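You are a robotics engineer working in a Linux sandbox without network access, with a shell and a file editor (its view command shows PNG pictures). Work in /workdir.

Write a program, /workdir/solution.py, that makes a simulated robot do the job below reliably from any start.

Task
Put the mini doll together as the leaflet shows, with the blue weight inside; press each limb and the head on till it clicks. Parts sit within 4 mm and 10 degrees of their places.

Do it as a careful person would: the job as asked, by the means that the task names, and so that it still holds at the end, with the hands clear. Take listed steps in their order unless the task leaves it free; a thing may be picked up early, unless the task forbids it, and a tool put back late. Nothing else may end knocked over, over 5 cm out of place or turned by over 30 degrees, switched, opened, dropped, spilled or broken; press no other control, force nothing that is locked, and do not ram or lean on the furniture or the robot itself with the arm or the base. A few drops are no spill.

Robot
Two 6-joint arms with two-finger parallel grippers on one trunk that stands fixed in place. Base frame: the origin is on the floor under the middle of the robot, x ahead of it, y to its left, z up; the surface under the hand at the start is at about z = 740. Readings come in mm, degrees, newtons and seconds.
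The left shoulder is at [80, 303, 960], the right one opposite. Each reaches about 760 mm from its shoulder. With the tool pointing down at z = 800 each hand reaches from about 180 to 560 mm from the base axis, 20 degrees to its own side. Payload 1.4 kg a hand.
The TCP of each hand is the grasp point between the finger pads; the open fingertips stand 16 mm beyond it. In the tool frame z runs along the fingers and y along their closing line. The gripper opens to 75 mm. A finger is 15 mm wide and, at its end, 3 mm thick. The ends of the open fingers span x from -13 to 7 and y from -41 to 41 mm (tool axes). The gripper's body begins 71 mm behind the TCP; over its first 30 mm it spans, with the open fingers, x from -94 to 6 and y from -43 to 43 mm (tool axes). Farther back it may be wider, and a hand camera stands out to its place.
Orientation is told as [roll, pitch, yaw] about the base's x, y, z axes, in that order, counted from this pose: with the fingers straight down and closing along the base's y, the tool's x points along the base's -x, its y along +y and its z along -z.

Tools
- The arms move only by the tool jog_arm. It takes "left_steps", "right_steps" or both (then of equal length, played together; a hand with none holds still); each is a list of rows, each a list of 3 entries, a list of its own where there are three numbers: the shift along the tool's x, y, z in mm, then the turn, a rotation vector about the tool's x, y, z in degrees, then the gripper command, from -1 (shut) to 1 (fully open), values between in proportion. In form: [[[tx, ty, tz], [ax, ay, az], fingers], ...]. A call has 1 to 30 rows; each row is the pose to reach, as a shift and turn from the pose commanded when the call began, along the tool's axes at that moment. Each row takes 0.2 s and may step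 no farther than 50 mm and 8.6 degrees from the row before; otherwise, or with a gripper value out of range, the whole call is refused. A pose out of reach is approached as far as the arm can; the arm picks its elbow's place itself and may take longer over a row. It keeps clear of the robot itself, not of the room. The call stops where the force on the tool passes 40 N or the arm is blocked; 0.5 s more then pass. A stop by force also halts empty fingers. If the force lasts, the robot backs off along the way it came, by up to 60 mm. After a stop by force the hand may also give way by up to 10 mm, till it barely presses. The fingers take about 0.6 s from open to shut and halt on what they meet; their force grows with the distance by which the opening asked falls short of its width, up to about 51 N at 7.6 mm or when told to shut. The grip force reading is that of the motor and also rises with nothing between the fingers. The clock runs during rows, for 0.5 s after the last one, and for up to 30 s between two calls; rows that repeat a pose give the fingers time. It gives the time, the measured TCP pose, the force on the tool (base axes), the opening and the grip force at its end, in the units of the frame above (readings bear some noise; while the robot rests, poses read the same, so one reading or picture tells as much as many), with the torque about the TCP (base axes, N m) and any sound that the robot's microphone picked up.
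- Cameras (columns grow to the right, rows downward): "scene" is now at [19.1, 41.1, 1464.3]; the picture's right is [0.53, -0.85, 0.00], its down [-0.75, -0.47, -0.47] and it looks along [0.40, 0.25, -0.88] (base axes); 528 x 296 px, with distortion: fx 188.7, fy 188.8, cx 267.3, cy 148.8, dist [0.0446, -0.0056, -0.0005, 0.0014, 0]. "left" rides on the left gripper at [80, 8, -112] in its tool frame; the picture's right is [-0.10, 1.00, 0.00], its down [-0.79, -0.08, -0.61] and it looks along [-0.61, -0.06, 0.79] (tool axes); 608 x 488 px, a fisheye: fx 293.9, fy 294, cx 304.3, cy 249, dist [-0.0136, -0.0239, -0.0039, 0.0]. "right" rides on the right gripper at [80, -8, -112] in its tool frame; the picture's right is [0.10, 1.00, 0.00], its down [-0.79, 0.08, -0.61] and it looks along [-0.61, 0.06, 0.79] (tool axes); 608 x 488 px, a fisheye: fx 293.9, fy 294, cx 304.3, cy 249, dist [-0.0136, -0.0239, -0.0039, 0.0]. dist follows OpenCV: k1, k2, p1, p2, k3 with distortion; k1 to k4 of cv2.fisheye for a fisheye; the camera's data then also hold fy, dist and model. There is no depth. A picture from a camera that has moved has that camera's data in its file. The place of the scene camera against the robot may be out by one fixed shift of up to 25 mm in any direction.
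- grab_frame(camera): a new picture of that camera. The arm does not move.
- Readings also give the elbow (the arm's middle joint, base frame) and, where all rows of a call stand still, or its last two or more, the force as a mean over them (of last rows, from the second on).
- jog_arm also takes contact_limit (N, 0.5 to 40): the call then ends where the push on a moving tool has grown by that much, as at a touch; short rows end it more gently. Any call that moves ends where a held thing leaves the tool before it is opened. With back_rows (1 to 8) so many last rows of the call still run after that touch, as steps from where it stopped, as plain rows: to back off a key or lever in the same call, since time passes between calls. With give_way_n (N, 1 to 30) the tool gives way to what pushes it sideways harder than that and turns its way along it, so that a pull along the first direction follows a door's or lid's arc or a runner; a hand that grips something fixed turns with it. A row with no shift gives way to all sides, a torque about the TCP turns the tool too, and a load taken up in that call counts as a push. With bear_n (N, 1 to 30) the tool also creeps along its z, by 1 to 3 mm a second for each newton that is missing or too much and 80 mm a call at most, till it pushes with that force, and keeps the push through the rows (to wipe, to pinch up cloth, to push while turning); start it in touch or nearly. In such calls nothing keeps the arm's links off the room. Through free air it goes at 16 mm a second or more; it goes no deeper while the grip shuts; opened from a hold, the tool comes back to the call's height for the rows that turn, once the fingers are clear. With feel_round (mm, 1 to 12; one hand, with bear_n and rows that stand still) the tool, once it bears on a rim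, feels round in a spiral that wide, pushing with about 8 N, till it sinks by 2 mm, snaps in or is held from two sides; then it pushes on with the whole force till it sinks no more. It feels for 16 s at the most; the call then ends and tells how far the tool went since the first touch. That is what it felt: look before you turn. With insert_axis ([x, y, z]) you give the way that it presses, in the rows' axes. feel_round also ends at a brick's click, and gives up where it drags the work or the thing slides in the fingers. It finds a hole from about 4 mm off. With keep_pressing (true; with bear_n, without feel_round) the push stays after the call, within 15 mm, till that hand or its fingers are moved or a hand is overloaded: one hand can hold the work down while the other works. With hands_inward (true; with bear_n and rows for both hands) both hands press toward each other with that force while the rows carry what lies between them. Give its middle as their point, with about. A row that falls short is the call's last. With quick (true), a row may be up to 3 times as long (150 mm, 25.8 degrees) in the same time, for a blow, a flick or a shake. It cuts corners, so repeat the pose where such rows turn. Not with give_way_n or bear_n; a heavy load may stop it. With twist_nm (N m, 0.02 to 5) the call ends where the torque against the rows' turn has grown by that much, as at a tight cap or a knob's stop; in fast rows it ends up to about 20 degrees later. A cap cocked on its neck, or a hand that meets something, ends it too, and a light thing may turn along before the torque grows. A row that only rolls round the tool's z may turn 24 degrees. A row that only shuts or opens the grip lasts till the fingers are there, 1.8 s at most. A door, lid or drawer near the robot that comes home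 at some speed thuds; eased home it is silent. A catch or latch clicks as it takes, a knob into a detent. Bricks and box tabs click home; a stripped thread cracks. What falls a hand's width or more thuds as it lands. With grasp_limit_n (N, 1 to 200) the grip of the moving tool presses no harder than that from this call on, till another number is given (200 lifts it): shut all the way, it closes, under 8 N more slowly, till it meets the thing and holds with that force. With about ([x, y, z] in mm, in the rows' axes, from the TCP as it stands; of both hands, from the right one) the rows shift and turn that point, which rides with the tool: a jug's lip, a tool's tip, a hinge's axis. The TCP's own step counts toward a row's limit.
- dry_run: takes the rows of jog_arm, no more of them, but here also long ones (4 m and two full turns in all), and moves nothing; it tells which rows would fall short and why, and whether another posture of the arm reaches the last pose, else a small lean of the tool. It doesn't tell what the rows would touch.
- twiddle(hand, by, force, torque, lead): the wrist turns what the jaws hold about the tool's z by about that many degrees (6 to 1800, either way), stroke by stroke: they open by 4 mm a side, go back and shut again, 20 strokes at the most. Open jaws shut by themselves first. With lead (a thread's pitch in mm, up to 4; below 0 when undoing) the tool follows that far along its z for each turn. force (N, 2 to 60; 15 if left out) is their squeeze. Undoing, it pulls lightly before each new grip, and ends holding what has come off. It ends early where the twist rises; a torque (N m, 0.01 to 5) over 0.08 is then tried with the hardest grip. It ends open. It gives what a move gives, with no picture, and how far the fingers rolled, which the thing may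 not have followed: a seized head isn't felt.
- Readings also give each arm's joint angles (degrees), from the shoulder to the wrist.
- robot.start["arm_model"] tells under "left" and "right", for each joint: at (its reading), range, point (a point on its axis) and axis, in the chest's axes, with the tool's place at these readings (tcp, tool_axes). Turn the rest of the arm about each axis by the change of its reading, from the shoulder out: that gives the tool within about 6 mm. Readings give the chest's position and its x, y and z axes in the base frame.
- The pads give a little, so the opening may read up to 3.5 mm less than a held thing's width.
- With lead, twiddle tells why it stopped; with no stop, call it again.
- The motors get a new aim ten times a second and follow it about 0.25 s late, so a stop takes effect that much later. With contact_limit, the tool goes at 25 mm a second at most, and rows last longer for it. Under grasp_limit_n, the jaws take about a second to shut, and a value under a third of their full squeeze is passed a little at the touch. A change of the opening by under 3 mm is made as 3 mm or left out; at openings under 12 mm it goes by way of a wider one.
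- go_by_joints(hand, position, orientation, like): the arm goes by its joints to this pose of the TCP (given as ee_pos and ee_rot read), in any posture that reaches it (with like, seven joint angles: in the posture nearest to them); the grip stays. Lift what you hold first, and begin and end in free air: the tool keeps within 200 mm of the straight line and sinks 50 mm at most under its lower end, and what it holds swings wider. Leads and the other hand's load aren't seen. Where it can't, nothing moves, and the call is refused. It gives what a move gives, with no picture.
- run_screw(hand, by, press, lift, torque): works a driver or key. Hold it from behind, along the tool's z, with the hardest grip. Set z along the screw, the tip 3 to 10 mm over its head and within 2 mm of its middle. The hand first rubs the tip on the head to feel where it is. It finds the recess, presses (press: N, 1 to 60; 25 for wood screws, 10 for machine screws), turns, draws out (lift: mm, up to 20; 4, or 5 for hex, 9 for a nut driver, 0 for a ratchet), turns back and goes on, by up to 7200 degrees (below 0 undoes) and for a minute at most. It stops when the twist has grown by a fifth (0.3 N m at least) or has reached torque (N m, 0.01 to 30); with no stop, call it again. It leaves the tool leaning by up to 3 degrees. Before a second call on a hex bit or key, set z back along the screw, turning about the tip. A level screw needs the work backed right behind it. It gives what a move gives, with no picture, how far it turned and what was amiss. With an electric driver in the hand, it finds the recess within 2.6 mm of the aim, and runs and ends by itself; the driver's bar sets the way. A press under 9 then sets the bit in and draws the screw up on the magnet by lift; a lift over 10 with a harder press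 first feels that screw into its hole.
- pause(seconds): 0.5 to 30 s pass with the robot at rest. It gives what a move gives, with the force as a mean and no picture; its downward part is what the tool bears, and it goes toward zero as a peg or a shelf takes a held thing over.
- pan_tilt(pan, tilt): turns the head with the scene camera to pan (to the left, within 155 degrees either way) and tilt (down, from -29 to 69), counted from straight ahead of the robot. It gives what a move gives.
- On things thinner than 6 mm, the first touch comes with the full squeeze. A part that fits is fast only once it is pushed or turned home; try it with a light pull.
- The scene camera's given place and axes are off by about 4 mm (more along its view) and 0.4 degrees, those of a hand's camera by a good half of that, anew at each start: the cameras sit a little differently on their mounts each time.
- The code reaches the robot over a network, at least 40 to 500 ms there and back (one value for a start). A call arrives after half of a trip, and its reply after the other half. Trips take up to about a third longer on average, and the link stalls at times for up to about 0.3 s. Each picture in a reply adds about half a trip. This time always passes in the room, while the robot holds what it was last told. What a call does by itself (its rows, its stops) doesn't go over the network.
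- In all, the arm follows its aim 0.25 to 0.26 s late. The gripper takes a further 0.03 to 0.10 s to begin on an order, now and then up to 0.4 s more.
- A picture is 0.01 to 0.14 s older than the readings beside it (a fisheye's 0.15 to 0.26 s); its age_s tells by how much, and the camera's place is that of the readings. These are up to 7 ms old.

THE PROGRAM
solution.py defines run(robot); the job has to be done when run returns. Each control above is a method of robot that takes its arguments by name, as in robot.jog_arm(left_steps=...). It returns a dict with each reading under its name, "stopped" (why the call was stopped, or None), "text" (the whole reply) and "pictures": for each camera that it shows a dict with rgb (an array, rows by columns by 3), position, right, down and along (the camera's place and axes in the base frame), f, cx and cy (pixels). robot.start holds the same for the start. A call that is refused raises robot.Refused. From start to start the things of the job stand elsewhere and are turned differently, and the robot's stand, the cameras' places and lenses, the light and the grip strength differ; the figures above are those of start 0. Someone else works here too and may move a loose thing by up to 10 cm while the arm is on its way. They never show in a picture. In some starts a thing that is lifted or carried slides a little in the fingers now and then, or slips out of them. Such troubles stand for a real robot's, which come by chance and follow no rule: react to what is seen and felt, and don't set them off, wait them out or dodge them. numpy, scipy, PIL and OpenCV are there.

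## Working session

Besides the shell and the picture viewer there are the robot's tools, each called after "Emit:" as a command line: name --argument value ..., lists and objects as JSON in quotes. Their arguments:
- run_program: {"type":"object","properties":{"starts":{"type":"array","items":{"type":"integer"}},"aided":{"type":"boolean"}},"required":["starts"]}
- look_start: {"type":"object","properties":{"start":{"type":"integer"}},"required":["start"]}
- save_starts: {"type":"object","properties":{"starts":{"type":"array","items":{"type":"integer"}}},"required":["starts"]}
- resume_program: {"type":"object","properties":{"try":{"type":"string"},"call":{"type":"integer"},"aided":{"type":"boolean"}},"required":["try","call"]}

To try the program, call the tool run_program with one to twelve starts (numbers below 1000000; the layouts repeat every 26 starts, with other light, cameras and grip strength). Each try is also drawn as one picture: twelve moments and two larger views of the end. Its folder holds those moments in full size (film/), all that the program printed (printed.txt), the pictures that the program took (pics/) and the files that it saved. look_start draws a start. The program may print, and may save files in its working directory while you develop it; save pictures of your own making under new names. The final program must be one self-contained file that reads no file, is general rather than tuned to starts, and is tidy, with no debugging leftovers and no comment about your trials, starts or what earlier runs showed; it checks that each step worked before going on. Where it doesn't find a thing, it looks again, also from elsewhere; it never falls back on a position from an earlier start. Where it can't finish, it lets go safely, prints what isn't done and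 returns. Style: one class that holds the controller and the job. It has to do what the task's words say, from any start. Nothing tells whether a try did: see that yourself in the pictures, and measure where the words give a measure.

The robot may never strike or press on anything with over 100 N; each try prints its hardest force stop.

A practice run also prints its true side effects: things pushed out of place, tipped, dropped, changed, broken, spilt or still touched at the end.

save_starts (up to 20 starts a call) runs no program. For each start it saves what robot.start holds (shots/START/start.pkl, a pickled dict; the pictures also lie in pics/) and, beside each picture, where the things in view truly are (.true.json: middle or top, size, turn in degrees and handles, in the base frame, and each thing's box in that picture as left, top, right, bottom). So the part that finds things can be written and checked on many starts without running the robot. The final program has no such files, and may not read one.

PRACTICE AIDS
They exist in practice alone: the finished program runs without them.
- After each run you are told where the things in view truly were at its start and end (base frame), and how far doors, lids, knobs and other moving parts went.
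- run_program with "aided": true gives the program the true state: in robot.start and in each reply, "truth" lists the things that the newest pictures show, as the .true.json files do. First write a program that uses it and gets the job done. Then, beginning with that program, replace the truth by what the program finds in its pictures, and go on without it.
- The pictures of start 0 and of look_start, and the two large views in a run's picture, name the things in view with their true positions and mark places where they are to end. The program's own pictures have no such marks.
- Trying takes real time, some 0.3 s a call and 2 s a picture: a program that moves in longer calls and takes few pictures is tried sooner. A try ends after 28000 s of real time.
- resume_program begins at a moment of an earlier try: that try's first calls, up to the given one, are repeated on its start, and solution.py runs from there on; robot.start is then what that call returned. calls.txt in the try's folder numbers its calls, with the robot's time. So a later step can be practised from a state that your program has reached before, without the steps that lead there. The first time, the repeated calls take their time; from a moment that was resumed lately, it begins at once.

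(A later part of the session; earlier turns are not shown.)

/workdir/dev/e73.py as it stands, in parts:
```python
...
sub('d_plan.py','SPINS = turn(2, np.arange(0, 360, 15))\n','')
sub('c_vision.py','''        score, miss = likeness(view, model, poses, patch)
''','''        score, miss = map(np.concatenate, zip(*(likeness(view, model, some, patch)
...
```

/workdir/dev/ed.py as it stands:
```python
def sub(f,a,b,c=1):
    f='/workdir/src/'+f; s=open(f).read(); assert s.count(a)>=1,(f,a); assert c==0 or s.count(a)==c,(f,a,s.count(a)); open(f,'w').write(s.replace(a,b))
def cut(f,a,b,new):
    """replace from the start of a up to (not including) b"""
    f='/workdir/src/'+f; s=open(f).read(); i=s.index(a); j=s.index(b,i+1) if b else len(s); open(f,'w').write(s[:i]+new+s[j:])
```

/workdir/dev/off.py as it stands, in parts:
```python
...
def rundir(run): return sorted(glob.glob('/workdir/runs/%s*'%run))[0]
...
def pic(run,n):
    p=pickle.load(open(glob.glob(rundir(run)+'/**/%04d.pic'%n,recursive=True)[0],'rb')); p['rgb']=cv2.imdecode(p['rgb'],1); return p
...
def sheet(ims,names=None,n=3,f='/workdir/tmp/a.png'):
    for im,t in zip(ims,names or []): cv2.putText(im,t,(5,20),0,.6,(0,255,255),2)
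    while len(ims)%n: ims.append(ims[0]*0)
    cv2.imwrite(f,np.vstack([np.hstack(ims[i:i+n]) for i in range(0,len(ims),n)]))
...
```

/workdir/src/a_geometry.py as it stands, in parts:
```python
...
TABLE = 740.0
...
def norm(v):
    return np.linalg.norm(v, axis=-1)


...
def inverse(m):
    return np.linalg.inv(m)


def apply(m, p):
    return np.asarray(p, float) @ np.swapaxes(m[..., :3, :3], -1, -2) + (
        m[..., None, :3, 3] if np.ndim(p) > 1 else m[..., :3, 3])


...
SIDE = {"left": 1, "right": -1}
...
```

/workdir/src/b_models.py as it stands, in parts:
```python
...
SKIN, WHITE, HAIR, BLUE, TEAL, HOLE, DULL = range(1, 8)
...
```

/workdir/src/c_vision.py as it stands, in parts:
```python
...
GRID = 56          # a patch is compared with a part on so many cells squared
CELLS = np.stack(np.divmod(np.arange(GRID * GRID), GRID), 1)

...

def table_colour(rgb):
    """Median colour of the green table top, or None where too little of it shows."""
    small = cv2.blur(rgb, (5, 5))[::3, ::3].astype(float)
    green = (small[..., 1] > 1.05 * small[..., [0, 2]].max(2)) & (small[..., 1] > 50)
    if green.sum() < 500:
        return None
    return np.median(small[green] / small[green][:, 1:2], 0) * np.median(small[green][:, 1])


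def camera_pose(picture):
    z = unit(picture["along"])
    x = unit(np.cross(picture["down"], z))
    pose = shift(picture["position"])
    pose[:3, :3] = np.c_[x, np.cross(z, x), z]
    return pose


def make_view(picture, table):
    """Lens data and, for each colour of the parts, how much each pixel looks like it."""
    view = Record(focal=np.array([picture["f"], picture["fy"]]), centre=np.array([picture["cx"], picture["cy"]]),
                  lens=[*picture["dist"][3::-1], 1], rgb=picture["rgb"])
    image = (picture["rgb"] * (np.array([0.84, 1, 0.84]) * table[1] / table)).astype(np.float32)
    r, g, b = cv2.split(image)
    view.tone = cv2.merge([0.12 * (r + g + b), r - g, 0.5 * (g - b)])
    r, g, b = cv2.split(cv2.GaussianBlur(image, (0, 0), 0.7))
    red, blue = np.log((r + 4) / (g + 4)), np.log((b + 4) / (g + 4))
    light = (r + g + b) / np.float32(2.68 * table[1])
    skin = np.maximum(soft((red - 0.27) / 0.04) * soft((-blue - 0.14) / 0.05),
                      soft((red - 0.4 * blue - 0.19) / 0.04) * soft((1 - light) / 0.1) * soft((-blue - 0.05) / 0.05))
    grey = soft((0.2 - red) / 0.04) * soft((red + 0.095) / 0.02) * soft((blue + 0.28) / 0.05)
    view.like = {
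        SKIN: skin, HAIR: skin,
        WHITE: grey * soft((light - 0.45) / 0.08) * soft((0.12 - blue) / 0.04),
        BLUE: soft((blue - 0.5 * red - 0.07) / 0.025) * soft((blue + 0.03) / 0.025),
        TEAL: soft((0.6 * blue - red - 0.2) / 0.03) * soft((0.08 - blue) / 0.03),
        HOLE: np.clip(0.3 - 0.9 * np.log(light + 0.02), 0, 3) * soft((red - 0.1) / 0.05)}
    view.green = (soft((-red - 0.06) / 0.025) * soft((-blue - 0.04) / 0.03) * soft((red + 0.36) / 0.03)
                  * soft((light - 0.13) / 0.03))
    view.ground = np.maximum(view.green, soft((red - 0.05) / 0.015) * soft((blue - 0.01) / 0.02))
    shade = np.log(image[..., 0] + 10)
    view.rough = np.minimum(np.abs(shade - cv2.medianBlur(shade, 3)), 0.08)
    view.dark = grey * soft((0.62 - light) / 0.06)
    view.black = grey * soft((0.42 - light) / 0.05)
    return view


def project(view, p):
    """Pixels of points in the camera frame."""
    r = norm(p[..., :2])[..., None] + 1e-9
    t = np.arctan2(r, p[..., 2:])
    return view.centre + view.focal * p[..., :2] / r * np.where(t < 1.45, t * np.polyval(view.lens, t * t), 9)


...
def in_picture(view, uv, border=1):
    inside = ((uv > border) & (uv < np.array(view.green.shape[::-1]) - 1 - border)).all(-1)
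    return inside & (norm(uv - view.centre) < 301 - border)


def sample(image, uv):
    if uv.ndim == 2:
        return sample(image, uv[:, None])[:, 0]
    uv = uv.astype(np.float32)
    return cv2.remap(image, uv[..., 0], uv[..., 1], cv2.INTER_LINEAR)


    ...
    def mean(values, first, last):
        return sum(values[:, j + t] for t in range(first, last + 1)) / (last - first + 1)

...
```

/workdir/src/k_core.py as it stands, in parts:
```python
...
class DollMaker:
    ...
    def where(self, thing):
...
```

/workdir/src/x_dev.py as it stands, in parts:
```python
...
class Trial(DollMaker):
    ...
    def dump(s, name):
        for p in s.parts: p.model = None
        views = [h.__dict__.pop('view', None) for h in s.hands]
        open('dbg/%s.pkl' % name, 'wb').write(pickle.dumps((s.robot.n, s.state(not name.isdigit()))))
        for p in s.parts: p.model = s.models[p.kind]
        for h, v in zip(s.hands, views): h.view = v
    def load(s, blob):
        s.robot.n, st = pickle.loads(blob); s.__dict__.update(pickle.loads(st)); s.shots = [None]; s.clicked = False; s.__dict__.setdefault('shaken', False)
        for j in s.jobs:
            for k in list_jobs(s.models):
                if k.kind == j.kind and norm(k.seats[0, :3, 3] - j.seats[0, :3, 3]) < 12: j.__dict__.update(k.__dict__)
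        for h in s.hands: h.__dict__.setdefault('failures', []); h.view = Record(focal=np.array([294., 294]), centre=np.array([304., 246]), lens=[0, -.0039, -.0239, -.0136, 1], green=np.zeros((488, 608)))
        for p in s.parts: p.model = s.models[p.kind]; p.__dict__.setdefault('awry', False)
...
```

View /workdir/tmp/a.png

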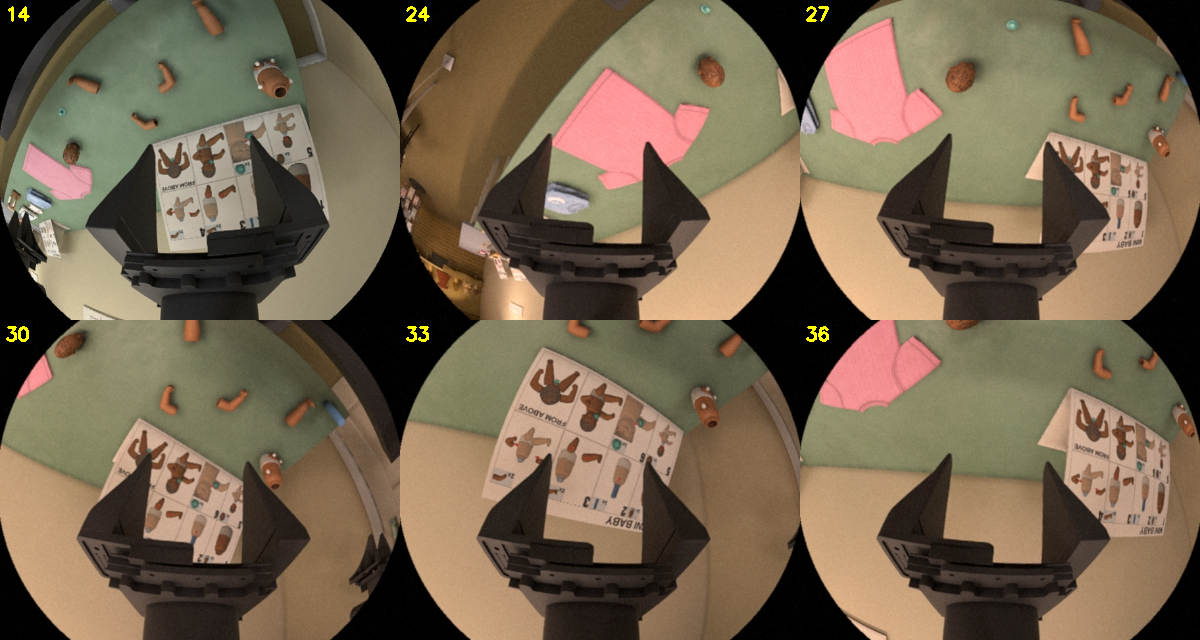

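Emit:
save_starts --starts '[1000,1001,1002,1003,1004,1005,1006,1007,1008,1009,1010,1011,1012,1013,1014,1015,1016,1017,1018,1019]'

```text
shots/1000: start.pkl, pics/000_scene.true.json, pics/000_right.true.json, pics/000_left.true.json
shots/1001: start.pkl, pics/000_scene.true.json, pics/000_right.true.json, pics/000_left.true.json
shots/1002: start.pkl, pics/000_scene.true.json, pics/000_right.true.json, pics/000_left.true.json
shots/1003: start.pkl, pics/000_scene.true.json, pics/000_right.true.json, pics/000_left.true.json
shots/1004: start.pkl, pics/000_scene.true.json, pics/000_right.true.json, pics/000_left.true.json
shots/1005: start.pkl, pics/000_scene.true.json, pics/000_right.true.json, pics/000_left.true.json
shots/1006: start.pkl, pics/000_scene.true.json, pics/000_right.true.json, pics/000_left.true.json
shots/1007: start.pkl, pics/000_scene.true.json, pics/000_right.true.json, pics/000_left.true.json
shots/1008: start.pkl, pics/000_scene.true.json, pics/000_right.true.json, pics/000_left.true.json
shots/1009: start.pkl, pics/000_scene.true.json, pics/000_right.true.json, pics/000_left.true.json
shots/1010: start.pkl, pics/000_scene.true.json, pics/000_right.true.json, pics/000_left.true.json
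shots/1011: start.pkl, pics/000_scene.true.json, pics/000_right.true.json, pics/000_left.true.json
shots/1012: start.pkl, pics/000_scene.true.json, pics/000_right.true.json, pics/000_left.true.json
shots/1013: start.pkl, pics/000_scene.true.json, pics/000_right.true.json, pics/000_left.true.json
shots/1014: start.pkl, pics/000_scene.true.json, pics/000_right.true.json, pics/000_left.true.json
shots/1015: start.pkl, pics/000_scene.true.json, pics/000_right.true.json, pics/000_left.true.json
shots/1016: start.pkl, pics/000_scene.true.json, pics/000_right.true.json, pics/000_left.true.json
shots/1017: start.pkl, pics/000_scene.true.json, pics/000_right.true.json, pics/000_left.true.json
shots/1018: start.pkl, pics/000_scene.true.json, pics/000_right.true.json, pics/000_left.true.json
shots/1019: start.pkl, pics/000_scene.true.json, pics/000_right.true.json, pics/000_left.true.json
```

```bash
cd /workdir; ls shots | tr '\n' ' '; ls shots/0 shots/0/pics
```

```text
0 1 10 1000 1001 1002 1003 1004 1005 1006 1007 1008 1009 1010 1011 1012 1013 1014 1015 1016 1017 1018 1019 11 12 13 14 15 16 17 18 19 2 20 21 22 23 24 25 26 27 28 29 3 4 5 6 7 8 9 shots/0:
pics
start.pkl

shots/0/pics:
000_left.json
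000_left.png
000_left.true.json
000_right.json
000_right.png
000_right.true.json
000_scene.json
000_scene.png
000_scene.true.json
```

Emit:
save_starts --starts '[1020,1021,1022,1023,1024,1025,1026,1027,1028,1029,1030,1031,1032,1033,1034,1035,1036,1037,1038,1039]'

```text
shots/1020: start.pkl, pics/000_scene.true.json, pics/000_right.true.json, pics/000_left.true.json
shots/1021: start.pkl, pics/000_scene.true.json, pics/000_right.true.json, pics/000_left.true.json
shots/1022: start.pkl, pics/000_scene.true.json, pics/000_right.true.json, pics/000_left.true.json
shots/1023: start.pkl, pics/000_scene.true.json, pics/000_right.true.json, pics/000_left.true.json
shots/1024: start.pkl, pics/000_scene.true.json, pics/000_right.true.json, pics/000_left.true.json
shots/1025: start.pkl, pics/000_scene.true.json, pics/000_right.true.json, pics/000_left.true.json
shots/1026: start.pkl, pics/000_scene.true.json, pics/000_right.true.json, pics/000_left.true.json
shots/1027: start.pkl, pics/000_scene.true.json, pics/000_right.true.json, pics/000_left.true.json
shots/1028: start.pkl, pics/000_scene.true.json, pics/000_right.true.json, pics/000_left.true.json
shots/1029: start.pkl, pics/000_scene.true.json, pics/000_right.true.json, pics/000_left.true.json
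shots/1030: start.pkl, pics/000_scene.true.json, pics/000_right.true.json, pics/000_left.true.json
shots/1031: start.pkl, pics/000_scene.true.json, pics/000_right.true.json, pics/000_left.true.json
shots/1032: start.pkl, pics/000_scene.true.json, pics/000_right.true.json, pics/000_left.true.json
shots/1033: start.pkl, pics/000_scene.true.json, pics/000_right.true.json, pics/000_left.true.json
shots/1034: start.pkl, pics/000_scene.true.json, pics/000_right.true.json, pics/000_left.true.json
shots/1035: start.pkl, pics/000_scene.true.json, pics/000_right.true.json, pics/000_left.true.json
shots/1036: start.pkl, pics/000_scene.true.json, pics/000_right.true.json, pics/000_left.true.json
shots/1037: start.pkl, pics/000_scene.true.json, pics/000_right.true.json, pics/000_left.true.json
shots/1038: start.pkl, pics/000_scene.true.json, pics/000_right.true.json, pics/000_left.true.json
shots/1039: start.pkl, pics/000_scene.true.json, pics/000_right.true.json, pics/000_left.true.json
```

Emit:
save_starts --starts '[1040,1041,1042,1043,1044,1045,1046,1047,1048,1049,1050,1051,1052,1053,1054,1055,1056,1057,1058,1059]'

```text
shots/1040: start.pkl, pics/000_scene.true.json, pics/000_right.true.json, pics/000_left.true.json
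shots/1041: start.pkl, pics/000_scene.true.json, pics/000_right.true.json, pics/000_left.true.json
shots/1042: start.pkl, pics/000_scene.true.json, pics/000_right.true.json, pics/000_left.true.json
shots/1043: start.pkl, pics/000_scene.true.json, pics/000_right.true.json, pics/000_left.true.json
shots/1044: start.pkl, pics/000_scene.true.json, pics/000_right.true.json, pics/000_left.true.json
shots/1045: start.pkl, pics/000_scene.true.json, pics/000_right.true.json, pics/000_left.true.json
shots/1046: start.pkl, pics/000_scene.true.json, pics/000_right.true.json, pics/000_left.true.json
shots/1047: start.pkl, pics/000_scene.true.json, pics/000_right.true.json, pics/000_left.true.json
shots/1048: start.pkl, pics/000_scene.true.json, pics/000_right.true.json, pics/000_left.true.json
shots/1049: start.pkl, pics/000_scene.true.json, pics/000_right.true.json, pics/000_left.true.json
shots/1050: start.pkl, pics/000_scene.true.json, pics/000_right.true.json, pics/000_left.true.json
shots/1051: start.pkl, pics/000_scene.true.json, pics/000_right.true.json, pics/000_left.true.json
shots/1052: start.pkl, pics/000_scene.true.json, pics/000_right.true.json, pics/000_left.true.json
shots/1053: start.pkl, pics/000_scene.true.json, pics/000_right.true.json, pics/000_left.true.json
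shots/1054: start.pkl, pics/000_scene.true.json, pics/000_right.true.json, pics/000_left.true.json
shots/1055: start.pkl, pics/000_scene.true.json, pics/000_right.true.json, pics/000_left.true.json
shots/1056: start.pkl, pics/000_scene.true.json, pics/000_right.true.json, pics/000_left.true.json
shots/1057: start.pkl, pics/000_scene.true.json, pics/000_right.true.json, pics/000_left.true.json
shots/1058: start.pkl, pics/000_scene.true.json, pics/000_right.true.json, pics/000_left.true.json
shots/1059: start.pkl, pics/000_scene.true.json, pics/000_right.true.json, pics/000_left.true.json
```

Emit:
save_starts --starts '[1060,1061,1062,1063,1064,1065,1066,1067,1068,1069,1070,1071,1072,1073,1074,1075,1076,1077,1078,211]'

```text
shots/1060: start.pkl, pics/000_scene.true.json, pics/000_right.true.json, pics/000_left.true.json
shots/1061: start.pkl, pics/000_scene.true.json, pics/000_right.true.json, pics/000_left.true.json
shots/1062: start.pkl, pics/000_scene.true.json, pics/000_right.true.json, pics/000_left.true.json
shots/1063: start.pkl, pics/000_scene.true.json, pics/000_right.true.json, pics/000_left.true.json
shots/1064: start.pkl, pics/000_scene.true.json, pics/000_right.true.json, pics/000_left.true.json
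shots/1065: start.pkl, pics/000_scene.true.json, pics/000_right.true.json, pics/000_left.true.json
shots/1066: start.pkl, pics/000_scene.true.json, pics/000_right.true.json, pics/000_left.true.json
shots/1067: start.pkl, pics/000_scene.true.json, pics/000_right.true.json, pics/000_left.true.json
shots/1068: start.pkl, pics/000_scene.true.json, pics/000_right.true.json, pics/000_left.true.json
shots/1069: start.pkl, pics/000_scene.true.json, pics/000_right.true.json, pics/000_left.true.json
shots/1070: start.pkl, pics/000_scene.true.json, pics/000_right.true.json, pics/000_left.true.json
shots/1071: start.pkl, pics/000_scene.true.json, pics/000_right.true.json, pics/000_left.true.json
shots/1072: start.pkl, pics/000_scene.true.json, pics/000_right.true.json, pics/000_left.true.json
shots/1073: start.pkl, pics/000_scene.true.json, pics/000_right.true.json, pics/000_left.true.json
shots/1074: start.pkl, pics/000_scene.true.json, pics/000_right.true.json, pics/000_left.true.json
shots/1075: start.pkl, pics/000_scene.true.json, pics/000_right.true.json, pics/000_left.true.json
shots/1076: start.pkl, pics/000_scene.true.json, pics/000_right.true.json, pics/000_left.true.json
shots/1077: start.pkl, pics/000_scene.true.json, pics/000_right.true.json, pics/000_left.true.json
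shots/1078: start.pkl, pics/000_scene.true.json, pics/000_right.true.json, pics/000_left.true.json
shots/211: start.pkl, pics/000_scene.true.json, pics/000_right.true.json, pics/000_left.true.json
```

```bash
cd /workdir/dev; export OMP_NUM_THREADS=1 OPENBLAS_NUM_THREADS=1; cat > c1.py <<'E'
from off import *
rows=[];pics={}
cells=np.array([(x,y,TABLE) for x in range(270,520,6) for y in range(-330,220,6)],float)
for d in sorted(glob.glob('/workdir/shots/*')):
    st=pickle.load(open(d+'/start.pkl','rb'))
    for h in SIDE:
        p=st['pictures'][h]; v=make_view(p,np.array([100,120,100.])); c=camera_pose(p)
        uv=project(v,apply(inverse(c),cells)); ok=in_picture(v,uv,20)&(uv[:,1]<200)
        im=cv2.blur(p['rgb'].astype(np.float32),(5,5))
        body=im[395:470,270:340].reshape(-1,3).mean(0)
        if ok.sum()<150: continue
        t=sample(im,uv[ok]); L=np.log(t[:,[0,2]]/t[:,1:2]); m=np.median(L,0)
        for _ in range(5): k=norm(L-m)<.06; m=np.median(L[k],0) if k.any() else m
        if k.mean()<.4: continue
        bl=cv2.blur(p['rgb'][...,1].astype(np.float32),(9,9)); noise=np.median(np.abs(sample(p['rgb'][...,1].astype(np.float32)-bl,np.round(uv[ok][k]))))
        rows.append((int(d.split('/')[-1]),h=='right',*m,np.median(t[k,1]),*np.log(body[[0,2]]/body[1]),body[1],k.mean(),noise)); pics[rows[-1][:2]]=p['rgb']
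a=np.array(rows); print(len(a)); print('mean',a.mean(0)[2:].round(3)); print('std',a.std(0)[2:].round(3)); print('min',a.min(0)[2:],'\nmax',a.max(0)[2:])
d=a[:,2:4]-a[:,5:7]; print('table-body',d.mean(0),d.std(0),d.min(0),d.max(0))
import matplotlib; matplotlib.use('Agg'); import matplotlib.pyplot as plt
pickle.dump(a,open('/workdir/tmp/casts.pkl','wb'))
E
python3 c1.py 2>&1 | grep -v -e Traceback -e File -e matplotlib; sed -i '/matplotlib/d' c1.py; cat >> c1.py <<'E'
sel=[]
for col,sg in ((2,-1),(2,1),(3,1),(3,-1),(4,1),(4,-1),(9,-1)):
    for k in np.argsort(sg*a[:,col])[:3]:
        if k not in sel: sel.append(k); print(col,sg,a[k].round(2))
sheet([cv2.resize(pics[int(a[k,0]),bool(a[k,1])][...,::-1],(300,240)) for k in sel],['%d %d'%tuple(a[k,:2]) for k in sel],n=5)
E
python3 c1.py | tail -n +7
```

```text
174
mean [ -0.    -0.33 114.94   0.05  -0.05  45.57   0.66   1.2 ]
std [ 0.14  0.16 43.62  0.05  0.05  7.7   0.16  0.41]
min [-0.24 -0.73 37.87 -0.06 -0.19 29.84  0.4   0.57] 
max [  0.26  -0.07 196.53   0.21   0.12  72.17   1.     2.27]
table-body [-0.05 -0.28] [0.13 0.16] [-0.22 -0.64] [ 0.13 -0.07]
    ^^^^^^^^^^^^^^^^^
2 -1 [1027.      0.      0.26   -0.52   85.18    0.19   -0.11   55.23    0.45    1.52]
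2 -1 [1054.      1.      0.22   -0.64   51.39    0.14   -0.15   39.65    0.52    1.36]
2 -1 [1073.      1.      0.21   -0.53   76.23    0.16   -0.13   47.92    0.44    1.88]
2 1 [1058.      1.     -0.24   -0.17  151.77   -0.06   -0.04   36.07    0.5     1.08]
2 1 [1077.      0.     -0.24   -0.15  146.64   -0.06   -0.06   34.46    0.66    1.02]
2 1 [  4.     0.    -0.2   -0.12 165.19  -0.06   0.02  50.38   0.71   1.16]
3 1 [1055.      0.      0.16   -0.73   37.87    0.05   -0.09   35.84    0.46    0.63]
3 1 [1023.      1.      0.12   -0.69   48.74    0.     -0.05   48.35    0.47    0.78]
3 1 [ 7.    0.    0.19 -0.67 48.34  0.08 -0.1  44.69  0.42  1.04]
3 -1 [1020.      1.     -0.16   -0.07  144.74    0.02    0.1    39.      0.85    0.64]
3 -1 [  2.     0.    -0.18  -0.09 134.89  -0.03   0.12  40.11   0.54   0.93]
3 -1 [1043.      0.     -0.2    -0.09  123.19   -0.06    0.09   41.18    0.89    0.85]
4 1 [1049.      1.      0.16   -0.62   46.57    0.05   -0.04   54.35    0.46    0.78]
4 -1 [ 20.     1.    -0.06  -0.22 196.53   0.08  -0.09  44.85   0.71   0.91]
4 -1 [  1.     0.    -0.17  -0.13 194.86  -0.03   0.02  65.54   0.53   1.46]
4 -1 [ 12.     0.    -0.09  -0.2  190.78   0.06  -0.08  58.54   0.93   1.27]
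9 -1 [ 11.     0.    -0.14  -0.17 166.58   0.04  -0.06  43.57   0.71   2.27]
9 -1 [1068.      0.     -0.09   -0.29  137.27    0.1    -0.14   45.33    0.52    2.16]
9 -1 [ 27.     0.    -0.07  -0.17 186.79   0.07  -0.01  48.19   0.53   2.06]
```

View /workdir/tmp/a.png

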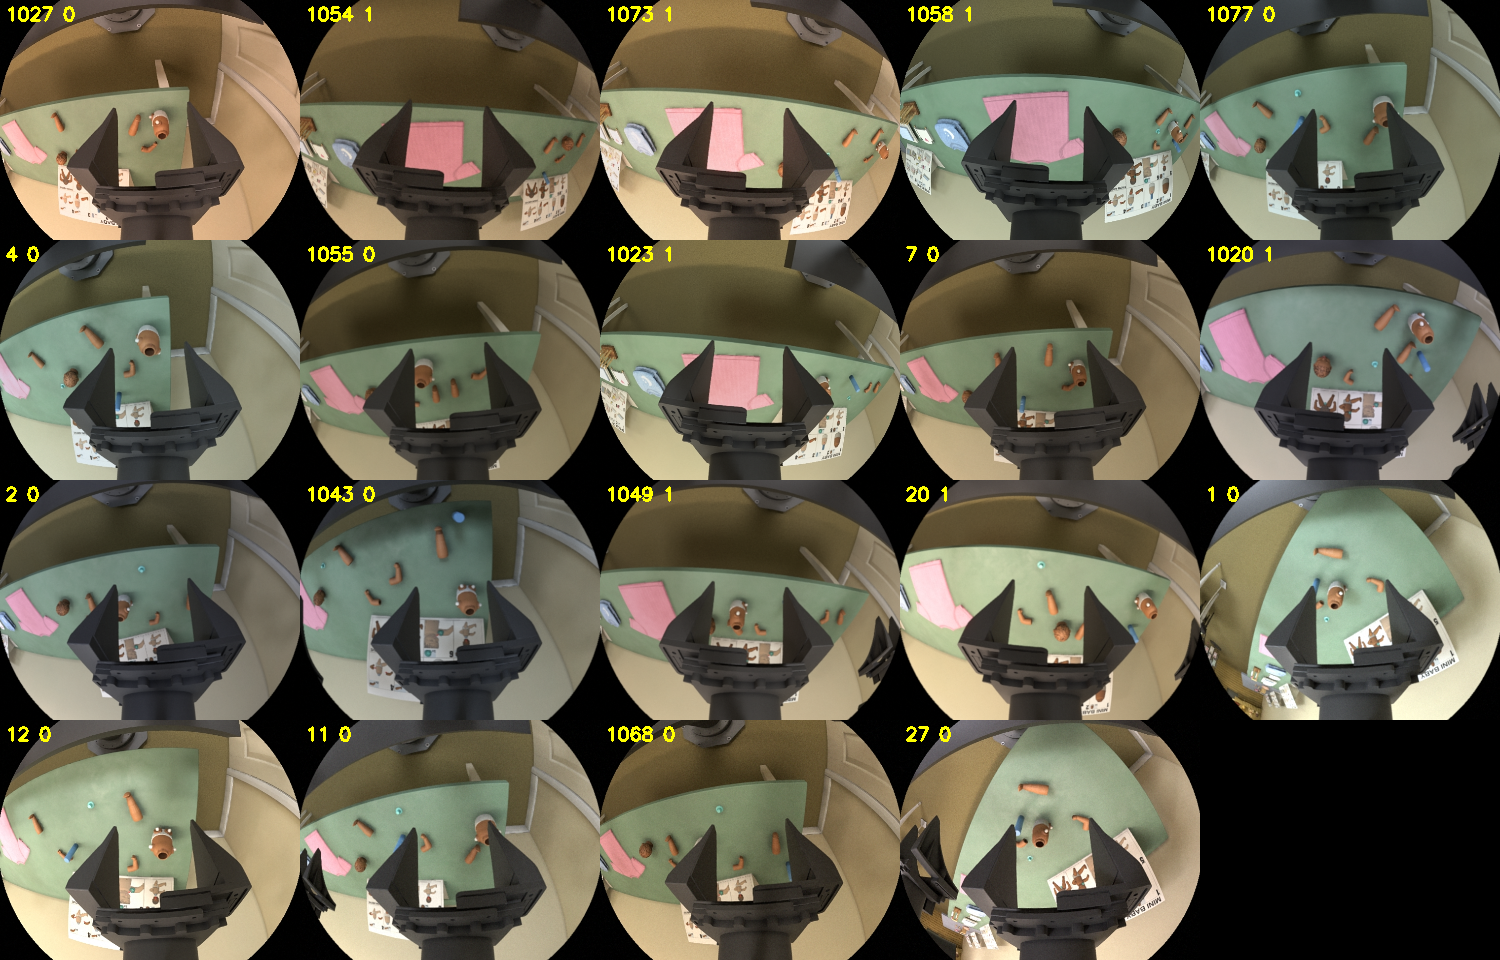

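```bash
cd /workdir/dev; export OMP_NUM_THREADS=1 OPENBLAS_NUM_THREADS=1; cat > c2.py <<'E'
from off import *
def tc(rgb,th=1.09):
    small=cv2.blur(rgb,(5,5))[::3,::3].astype(float); body=rgb[395:470,270:340].mean((0,1)); bal=small/body
    green=(bal[...,1]>th*bal[...,[0,2]].max(2))&(small[...,1]>50)
    if green.sum()<500: return None
    t=np.median(small[green]/small[green][:,1:2],0)
    return np.r_[np.log(t[[0,2]]),np.log(t/body*body[1])[[0,2]],np.median(small[green][:,1]),green.sum()]
rows=[];ims=[];nm=[]
for d in sorted(glob.glob('/workdir/shots/*')):
    st=pickle.load(open(d+'/start.pkl','rb'))
    for h in SIDE:
        r=tc(st['pictures'][h]['rgb'],1.06)
        if r is None: print('none',d,h)
        else: rows.append(np.r_[int(d.split('/')[-1]),h=='right',r])
a=np.array(rows); print(len(a),'\nmean',a.mean(0).round(3)*100,'\nstd',a.std(0)*100,'\nmin',a.min(0)*100,'\nmax',a.max(0)*100); print((a[:,2]>-.055).mean(),a[a[:,2]>-.04][:,:4])
print(a[a[:,2]<-.2][:,:4])
for run in ('063_start211','063_start208','063_start214'):
  R={'left':[],'right':[]}
  for f in sorted(glob.glob(rundir(run)+'/dbg/*.pic'))[:260]:
    p=pic(run,int(f[-8:-4])); r=tc(p['rgb'],1.06); b=p['rgb'][395:470,270:340].mean((0,1))
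    if r is not None: R[p['hand']].append(np.r_[r[:4],np.log(b/b[1])[[0,2]],r[4]/100])
    else: print('none',f)
  for h in R: x=np.array(R[h])*100; print(run,h,len(x),x.mean(0).round(),x.std(0).round(1),x.min(0).round(),x.max(0).round())
E
python3 c2.py
```

```text
220 
mean [ 75206.4     50.     -11.6    -22.     -17.1    -15.8  14391.6 699572.7] 
std [ 45885.58     50.        4.62      4.15      1.68      2.38   1936.5  199411.21] 
min [     0.        0.      -23.56    -39.65    -23.17    -21.97   9300.   286400.  ] 
max [ 107800.       100.        22.83      -8.06     -13.39      -9.4    20200.   1241700.  ]
0.06363636363636363 [[1001.      1.      0.23   -0.4 ]
 [1027.      0.      0.02   -0.27]
 [1070.      0.      0.     -0.29]
 [1073.      1.     -0.03   -0.26]
 [1078.      1.     -0.03   -0.26]
 [ 211.      1.      0.01   -0.28]]
[[1003.      0.     -0.2    -0.24]
 [1058.      1.     -0.24   -0.18]
 [1077.      0.     -0.24   -0.17]
 [   4.      0.     -0.2    -0.13]]
none /workdir/runs/063_start211/dbg/0063.pic
none /workdir/runs/063_start211/dbg/0067.pic
none /workdir/runs/063_start211/dbg/0069.pic
none /workdir/runs/063_start211/dbg/0072.pic
none /workdir/runs/063_start211/dbg/0118.pic
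none /workdir/runs/063_start211/dbg/0119.pic
none /workdir/runs/063_start211/dbg/0121.pic
none /workdir/runs/063_start211/dbg/0124.pic
none /workdir/runs/063_start211/dbg/0126.pic
none /workdir/runs/063_start211/dbg/0129.pic
none /workdir/runs/063_start211/dbg/0131.pic
063_start211 left 240 [-14. -21. -17. -13.   3.  -8. 109.] [ 0.7  1.6  1.   2.3  1.1  3.1 12.2] [-15. -35. -20. -18.   1. -23.  53.] [-10. -19. -15.  -7.   8.  -2. 141.]
063_start211 right 9 [  1. -29. -22. -14.  22. -15. 136.] [ 0.4  0.5  1.7  3.1  1.4  3.3 13.7] [  0. -29. -24. -17.  20. -22. 113.] [  1. -28. -20.  -8.  25. -11. 159.]
none /workdir/runs/063_start208/dbg/0179.pic
none /workdir/runs/063_start208/dbg/0182.pic
none /workdir/runs/063_start208/dbg/0301.pic
none /workdir/runs/063_start208/dbg/0313.pic
none /workdir/runs/063_start208/dbg/0315.pic
none /workdir/runs/063_start208/dbg/0318.pic
none /workdir/runs/063_start208/dbg/0320.pic
none /workdir/runs/063_start208/dbg/0323.pic
none /workdir/runs/063_start208/dbg/0523.pic
none /workdir/runs/063_start208/dbg/0526.pic
none /workdir/runs/063_start208/dbg/0528.pic
none /workdir/runs/063_start208/dbg/0530.pic
none /workdir/runs/063_start208/dbg/0534.pic
063_start208 left 119 [ -9. -26. -17. -10.   8. -16. 137.] [ 0.9  1.4  2.9  2.8  2.4  3.9 16.7] [-11. -30. -24. -18.   4. -23.  65.] [ -6. -23. -10.  -6.  15.  -6. 176.]
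063_start208 right 92 [ -5. -28. -23. -11.  18. -17. 108.] [5.5 1.5 5.8 2.4 5.2 3.2 7.5] [ -9. -32. -32. -18.   9. -24.  91.] [ 16. -25.  -9.  -7.  26.  -8. 123.]
none /workdir/runs/063_start214/dbg/0176.pic
none /workdir/runs/063_start214/dbg/0178.pic
none /workdir/runs/063_start214/dbg/0180.pic
none /workdir/runs/063_start214/dbg/0183.pic
none /workdir/runs/063_start214/dbg/0187.pic
none /workdir/runs/063_start214/dbg/0196.pic
none /workdir/runs/063_start214/dbg/0435.pic
none /workdir/runs/063_start214/dbg/0438.pic
none /workdir/runs/063_start214/dbg/0443.pic
none /workdir/runs/063_start214/dbg/0446.pic
none /workdir/runs/063_start214/dbg/0456.pic
none /workdir/runs/063_start214/dbg/0567.pic
none /workdir/runs/063_start214/dbg/0568.pic
none /workdir/runs/063_start214/dbg/0575.pic
none /workdir/runs/063_start214/dbg/0578.pic
none /workdir/runs/063_start214/dbg/0582.pic
none /workdir/runs/063_start214/dbg/0588.pic
none /workdir/runs/063_start214/dbg/0592.pic
none /workdir/runs/063_start214/dbg/0596.pic
none /workdir/runs/063_start214/dbg/0599.pic
none /workdir/runs/063_start214/dbg/0603.pic
none /workdir/runs/063_start214/dbg/0610.pic
none /workdir/runs/063_start214/dbg/0613.pic
none /workdir/runs/063_start214/dbg/0618.pic
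063_start214 left 89 [-11. -20. -18. -10.   7. -10. 104.] [ 0.8  2.3  2.2  3.7  1.9  5.4 17.2] [-13. -29. -23. -18.   3. -19.  59.] [ -9. -17. -13.  -6.  11.  -1. 137.]
063_start214 right 109 [-12. -14. -20. -13.   7.  -1. 114.] [ 0.5  1.   1.7  3.   1.8  2.9 10.7] [-14. -16. -24. -19.   2.  -6.  92.] [-11. -12. -16.  -7.  11.   5. 145.]
```

```bash
cd /workdir/dev; export OMP_NUM_THREADS=1 OPENBLAS_NUM_THREADS=1; cat > c3.py <<'E'
from off import *
def tc(rgb):
    small = cv2.blur(rgb, (5, 5))[::3, ::3].astype(float)
    small = small[(small[..., 1] > 50) & (small[..., 2] < 0.97 * small[..., 1])]
    hues, grey = small / small[:, 1:2], rgb[395:470, 270:340].mean((0, 1))
    green = hues[:, 0] < min(np.sort(np.r_[hues[:, 0], np.ones(500) * 9])[499] + 0.08, 0.93 * grey[0] / grey[1])
    return np.median(hues[green], 0) * np.median(small[green, 1]) if green.sum() >= 500 else None
def lg(t): return np.r_[np.log(t[[0,2]]/t[1])*100,t[1]]
rows=[]
for d in sorted(glob.glob('/workdir/shots/*')):
    st=pickle.load(open(d+'/start.pkl','rb'))
    for h in SIDE:
        rgb=st['pictures'][h]['rgb']; r=tc(rgb)
        if r is None: print('none',d,h); continue
        v=make_view(st['pictures'][h],r); g=rgb[...,1].astype(np.float32); m=cv2.erode((v.green>.8).astype(np.uint8),np.ones((9,9)))>0
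        e=np.abs(cv2.Laplacian(cv2.GaussianBlur(g,(0,0),.7),cv2.CV_32F)); gr=np.hypot(cv2.Sobel(g,cv2.CV_32F,1,0),cv2.Sobel(g,cv2.CV_32F,0,1))
        rows.append(np.r_[int(d.split('/')[-1]),h=='right',lg(r),(g-cv2.blur(g,(7,7)))[m].std(),np.percentile(e,99.7)/np.percentile(gr,99.7)*100])
a=np.array(rows); print(len(a),a.mean(0),a.std(0))
for col in range(2,7):
    o=np.argsort(a[:,col]); print(col,*['%d%s:%.1f'%(a[k,0],'lr'[int(a[k,1])],a[k,col]) for k in np.r_[o[:5],o[-5:]]])
for run in ('063_start211','063_start208','063_start214','063_start215'):
  R={'left':[],'right':[]}; D=[]; none=[0,0]
  for f in sorted(glob.glob(rundir(run)+'/dbg/*.pic'))[:260]:
    p=pic(run,int(f[-8:-4])); r=tc(p['rgb']); o=table_colour(p['rgb']); none[0]+=r is None; none[1]+=o is None
    if r is not None: R[p['hand']].append(lg(r))
    if r is not None and o is not None: D.append(lg(r)-lg(o))
  print(run,'none new/old',none,'diff',np.mean(D,0),np.abs(D).max(0))
  for h in R: x=np.array(R[h]); print('   ',h,len(x),x.mean(0).round(),x.std(0).round(1),x.min(0).round(),x.max(0).round())
E
python3 c3.py
```

```text
220 [752.06   0.5  -11.69 -21.95 144.54   2.58   8.96] [458.86   0.5    4.6    4.13  19.31   0.96   1.15]
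2 1077l:-23.6 1058r:-23.6 4l:-20.4 1003l:-20.1 1009r:-19.7 1078r:-2.6 1070l:0.0 211r:0.9 1027l:2.0 1001r:22.3
3 1001r:-39.3 19l:-34.2 1068r:-30.2 1068l:-30.0 1000r:-29.8 1043r:-12.6 1019l:-12.6 1043l:-10.7 2l:-10.4 1020r:-8.1
4 1r:93.0 1038l:111.0 1052r:112.0 1020l:113.0 1024l:113.0 1008r:187.0 1040r:187.0 1059r:189.0 1026r:195.0 1027r:201.0
5 1019l:0.9 1063l:1.0 1072l:1.0 1067l:1.0 1040l:1.0 1027r:4.9 1074r:4.9 21r:5.0 1023r:5.3 1073r:5.3
6 1044l:6.3 1054l:6.4 1000l:6.6 1003l:6.6 1021l:6.7 1069r:11.2 28r:11.3 1041r:11.3 1039r:11.3 1071r:11.5
063_start211 none new/old [0, 9] diff [-0.03 -0.    0.21] [0.15 0.12 1.  ]
    left 251 [-14. -20. 111.] [0.6 0.5 9. ] [-16. -21.  87.] [-13. -19. 142.]
    right 9 [  1. -29. 136.] [ 0.4  0.4 13.6] [  0. -29. 113.] [  1. -28. 158.]
063_start208 none new/old [0, 0] diff [ 0.13 -0.    0.15] [0.8  0.53 4.  ]
    left 132 [ -9. -25. 136.] [ 0.9  0.9 13.8] [-11. -27.  98.] [ -7. -23. 176.]
    right 92 [ -7. -27. 107.] [0.9 1.2 6.9] [ -9. -30.  91.] [ -6. -25. 121.]
063_start214 none new/old [0, 0] diff [-0.02  0.    0.04] [0.63 0.17 1.  ]
    left 113 [-12. -18. 111.] [ 0.7  0.9 11. ] [-13. -21.  80.] [-10. -17. 137.]
    right 109 [-12. -14. 114.] [ 0.5  1.  10.7] [-14. -16.  92.] [-11. -12. 145.]
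063_start215 none new/old [0, 0] diff [-0.08  0.01  0.25] [0.52 0.23 2.  ]
    left 116 [-16. -16. 140.] [ 1.4  0.9 14. ] [-20. -19.  99.] [-14. -14. 174.]
    right 117 [-15. -16. 164.] [ 0.8  1.1 13. ] [-18. -20. 129.] [-14. -14. 195.]
```

```bash
cd /workdir; python3 - <<'E'
import cv2,numpy as np
ims=[cv2.resize(cv2.imread('shots/%s/pics/000_%s.png'%a),(456,366)) for a in (('1001','right'),('1001','left'),('1','right'))]
cv2.imwrite('tmp/a.png',np.hstack(ims))
E
```

```text
(no output)
```

View /workdir/tmp/a.png

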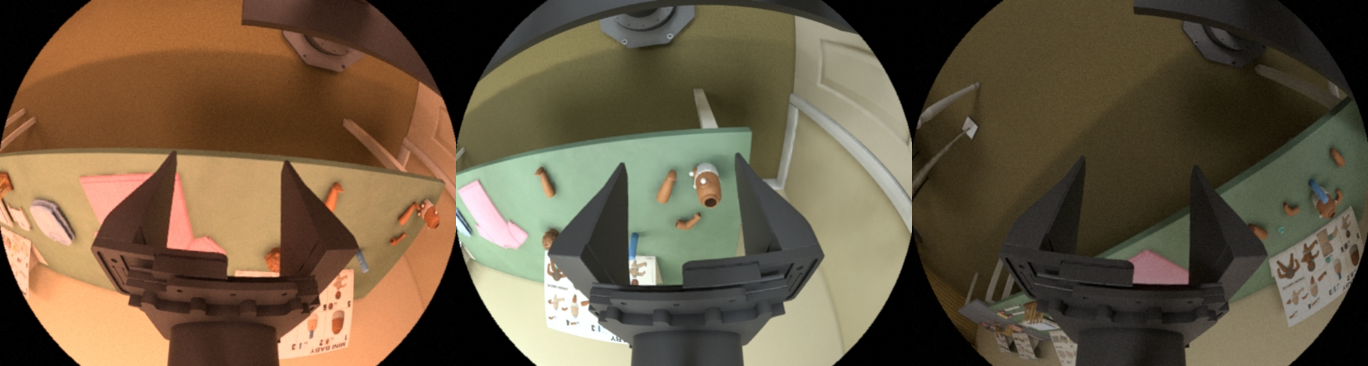

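```bash
cd /workdir/dev; export OMP_NUM_THREADS=1 OPENBLAS_NUM_THREADS=1; python3 - <<'E'
from ed import *
cut('c_vision.py','def table_colour(rgb):','def camera_pose','''def table_colour(rgb):
    """Median colour of the green table top, or None where too little of it shows.

    Whatever the camera's cast, it is the least red of the large things, and greener than the gripper's grey body.
    """
    small, grey = cv2.blur(rgb, (5, 5))[::3, ::3].astype(float), rgb[GRIPPER].mean((0, 1))
    small = small[(small[..., 1] > 50) & (small[..., 2] * grey[1] < small[..., 1] * grey[2])]
    hues = small / small[:, 1:2]
    green = hues[:, 0] < 0.93 * grey[0] / grey[1]
    if green.sum() < 500:
        return None
    green &= hues[:, 0] < 1.09 * np.sort(hues[:, 0])[499]
    return np.median(hues[green], 0) * np.median(small[green, 1])


''')
sub('c_vision.py','''CELLS = np.stack''','''GRIPPER = np.s_[395:470, 270:340]     # where a hand camera sees its own gripper's body
CELLS = np.stack''')
E
cat > c4.py <<'E'
from off import *
ims=[];nm=[]
for n,h in (('1001','right'),('1027','left'),('1058','right'),('1020','right'),('1','right'),('1027','right')):
    p=pickle.load(open('/workdir/shots/%s/start.pkl'%n,'rb'))['pictures'][h]; t=table_colour(p['rgb']); v=make_view(p,t); print(n,t)
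    im=np.clip(p['rgb']*(np.array([.84,1,.84])*140/t),0,255).astype(np.uint8)[...,::-1]
    cl=v.like[SKIN][...,None]*(0,120,255)+v.like[WHITE][...,None]*(255,255,255)+v.like[BLUE][...,None]*(255,0,0)+v.like[TEAL][...,None]*(255,255,0)+v.green[...,None]*(0,120,0)+(v.ground-v.green)[...,None]*(160,0,160)
    ims.append(np.vstack([cv2.resize(im,(456,366))[:330],cv2.resize(np.clip(cl,0,255).astype(np.uint8),(456,366))[:330]])); nm.append(n+h)
sheet(ims,nm,n=3)
E
python3 c4.py
```

```text
1001 [204.25 163.   109.75]
1027 [162.08 159.   121.23]
1058 [120.84 153.   128.  ]
1020 [116.66 137.   126.39]
1 [83.04 93.   73.21]
1027 [185.9  201.   163.78]
```

View /workdir/tmp/a.png

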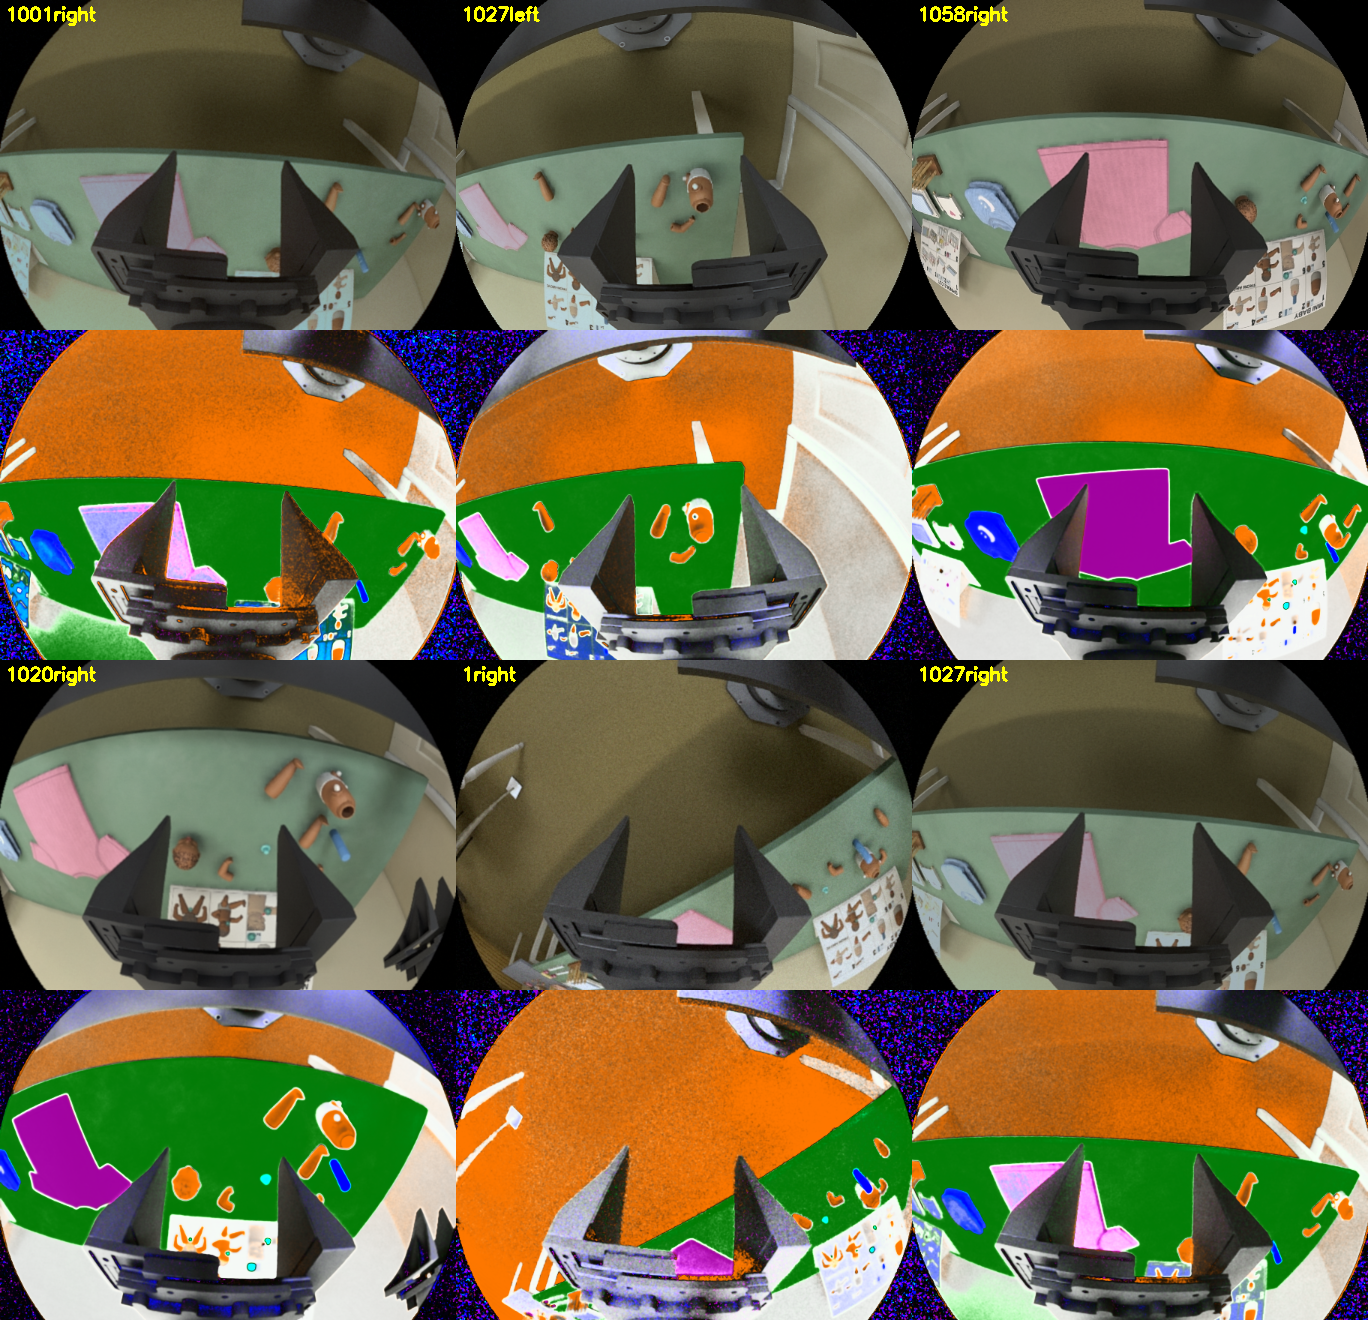

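```bash
cd /workdir/dev; export OMP_NUM_THREADS=1 OPENBLAS_NUM_THREADS=1; python3 - <<'E'
import pickle,numpy as np
np.set_printoptions(linewidth=200)
for n,h,pts in (('1001','right',[(290,150),(270,250),(400,120),(420,470)]),('1027','left',[(400,150),(270,50),(300,520)]),('1027','right',[(260,190),(410,120),(380,40)])):
    p=pickle.load(open('/workdir/shots/%s/start.pkl'%n,'rb'))['pictures'][h]['rgb']
    for y,x in pts: q=p[y-3:y+4,x-3:x+4].reshape(-1,3); print(n,h,y,x,np.median(q,0),q.min(0),q.max(0))
    print(np.bincount(p[...,0].ravel(),minlength=256)[236:])
E
```

```text
1001 right 290 150 [90. 55. 43.] [85 52 39] [96 59 47]
1001 right 270 250 [194. 149. 100.] [187 135  95] [230 155 106]
1001 right 400 120 [255. 188. 126.] [251 185 122] [255 194 131]
1001 right 420 470 [234. 156. 105.] [227 148  99] [255 209 166]
[  291   304   324   311   311   292   292   306   268   337   368   396   442   533   747  1234  2032  3200  4370 19385]
1027 left 400 150 [255. 235. 213.] [232 184 151] [255 241 219]
1027 left 270 50 [174. 164. 125.] [160 128 104] [228 173 141]
1027 left 300 520 [188. 150. 107.] [186 147 105] [191 154 110]
[ 105  117  146  212  279  391  472  549  631  672  716  785  888  984 1066 1097 1206 1570 1758 7127]
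1027 right 260 190 [73. 64. 60.] [70 60 56] [78 69 65]
1027 right 410 120 [255. 243. 196.] [252 239 190] [255 246 200]
1027 right 380 40 [181. 159. 119.] [169 151 113] [226 210 187]
[  281   303   332   282   251   274   279   285   270   274   260   265   301   355   514   905  1704  2719  3889 17317]
```

```bash
cd /workdir/dev; export OMP_NUM_THREADS=1 OPENBLAS_NUM_THREADS=1; python3 - <<'E'
from ed import *
sub('c_vision.py','''    light = (r + g + b) /''','''    burnt = cv2.GaussianBlur(picture["rgb"], (0, 0), 1) > 248     # such channels are truly brighter than they read
    blue[burnt[..., 1]] = -0.03
    red = np.where(burnt[..., 0], np.maximum(red, 0.02 + np.maximum(blue, 0)), red)
    light = (r + g + b) /''')
E
python3 c4.py >/dev/null; python3 - <<'E'
import cv2
im=cv2.imread('/workdir/tmp/a.png'); import numpy as np
cv2.imwrite('/workdir/tmp/a.png',np.hstack([im[330:660,:912],im[990:,912:]]))
E
```

```text
(no output)
```

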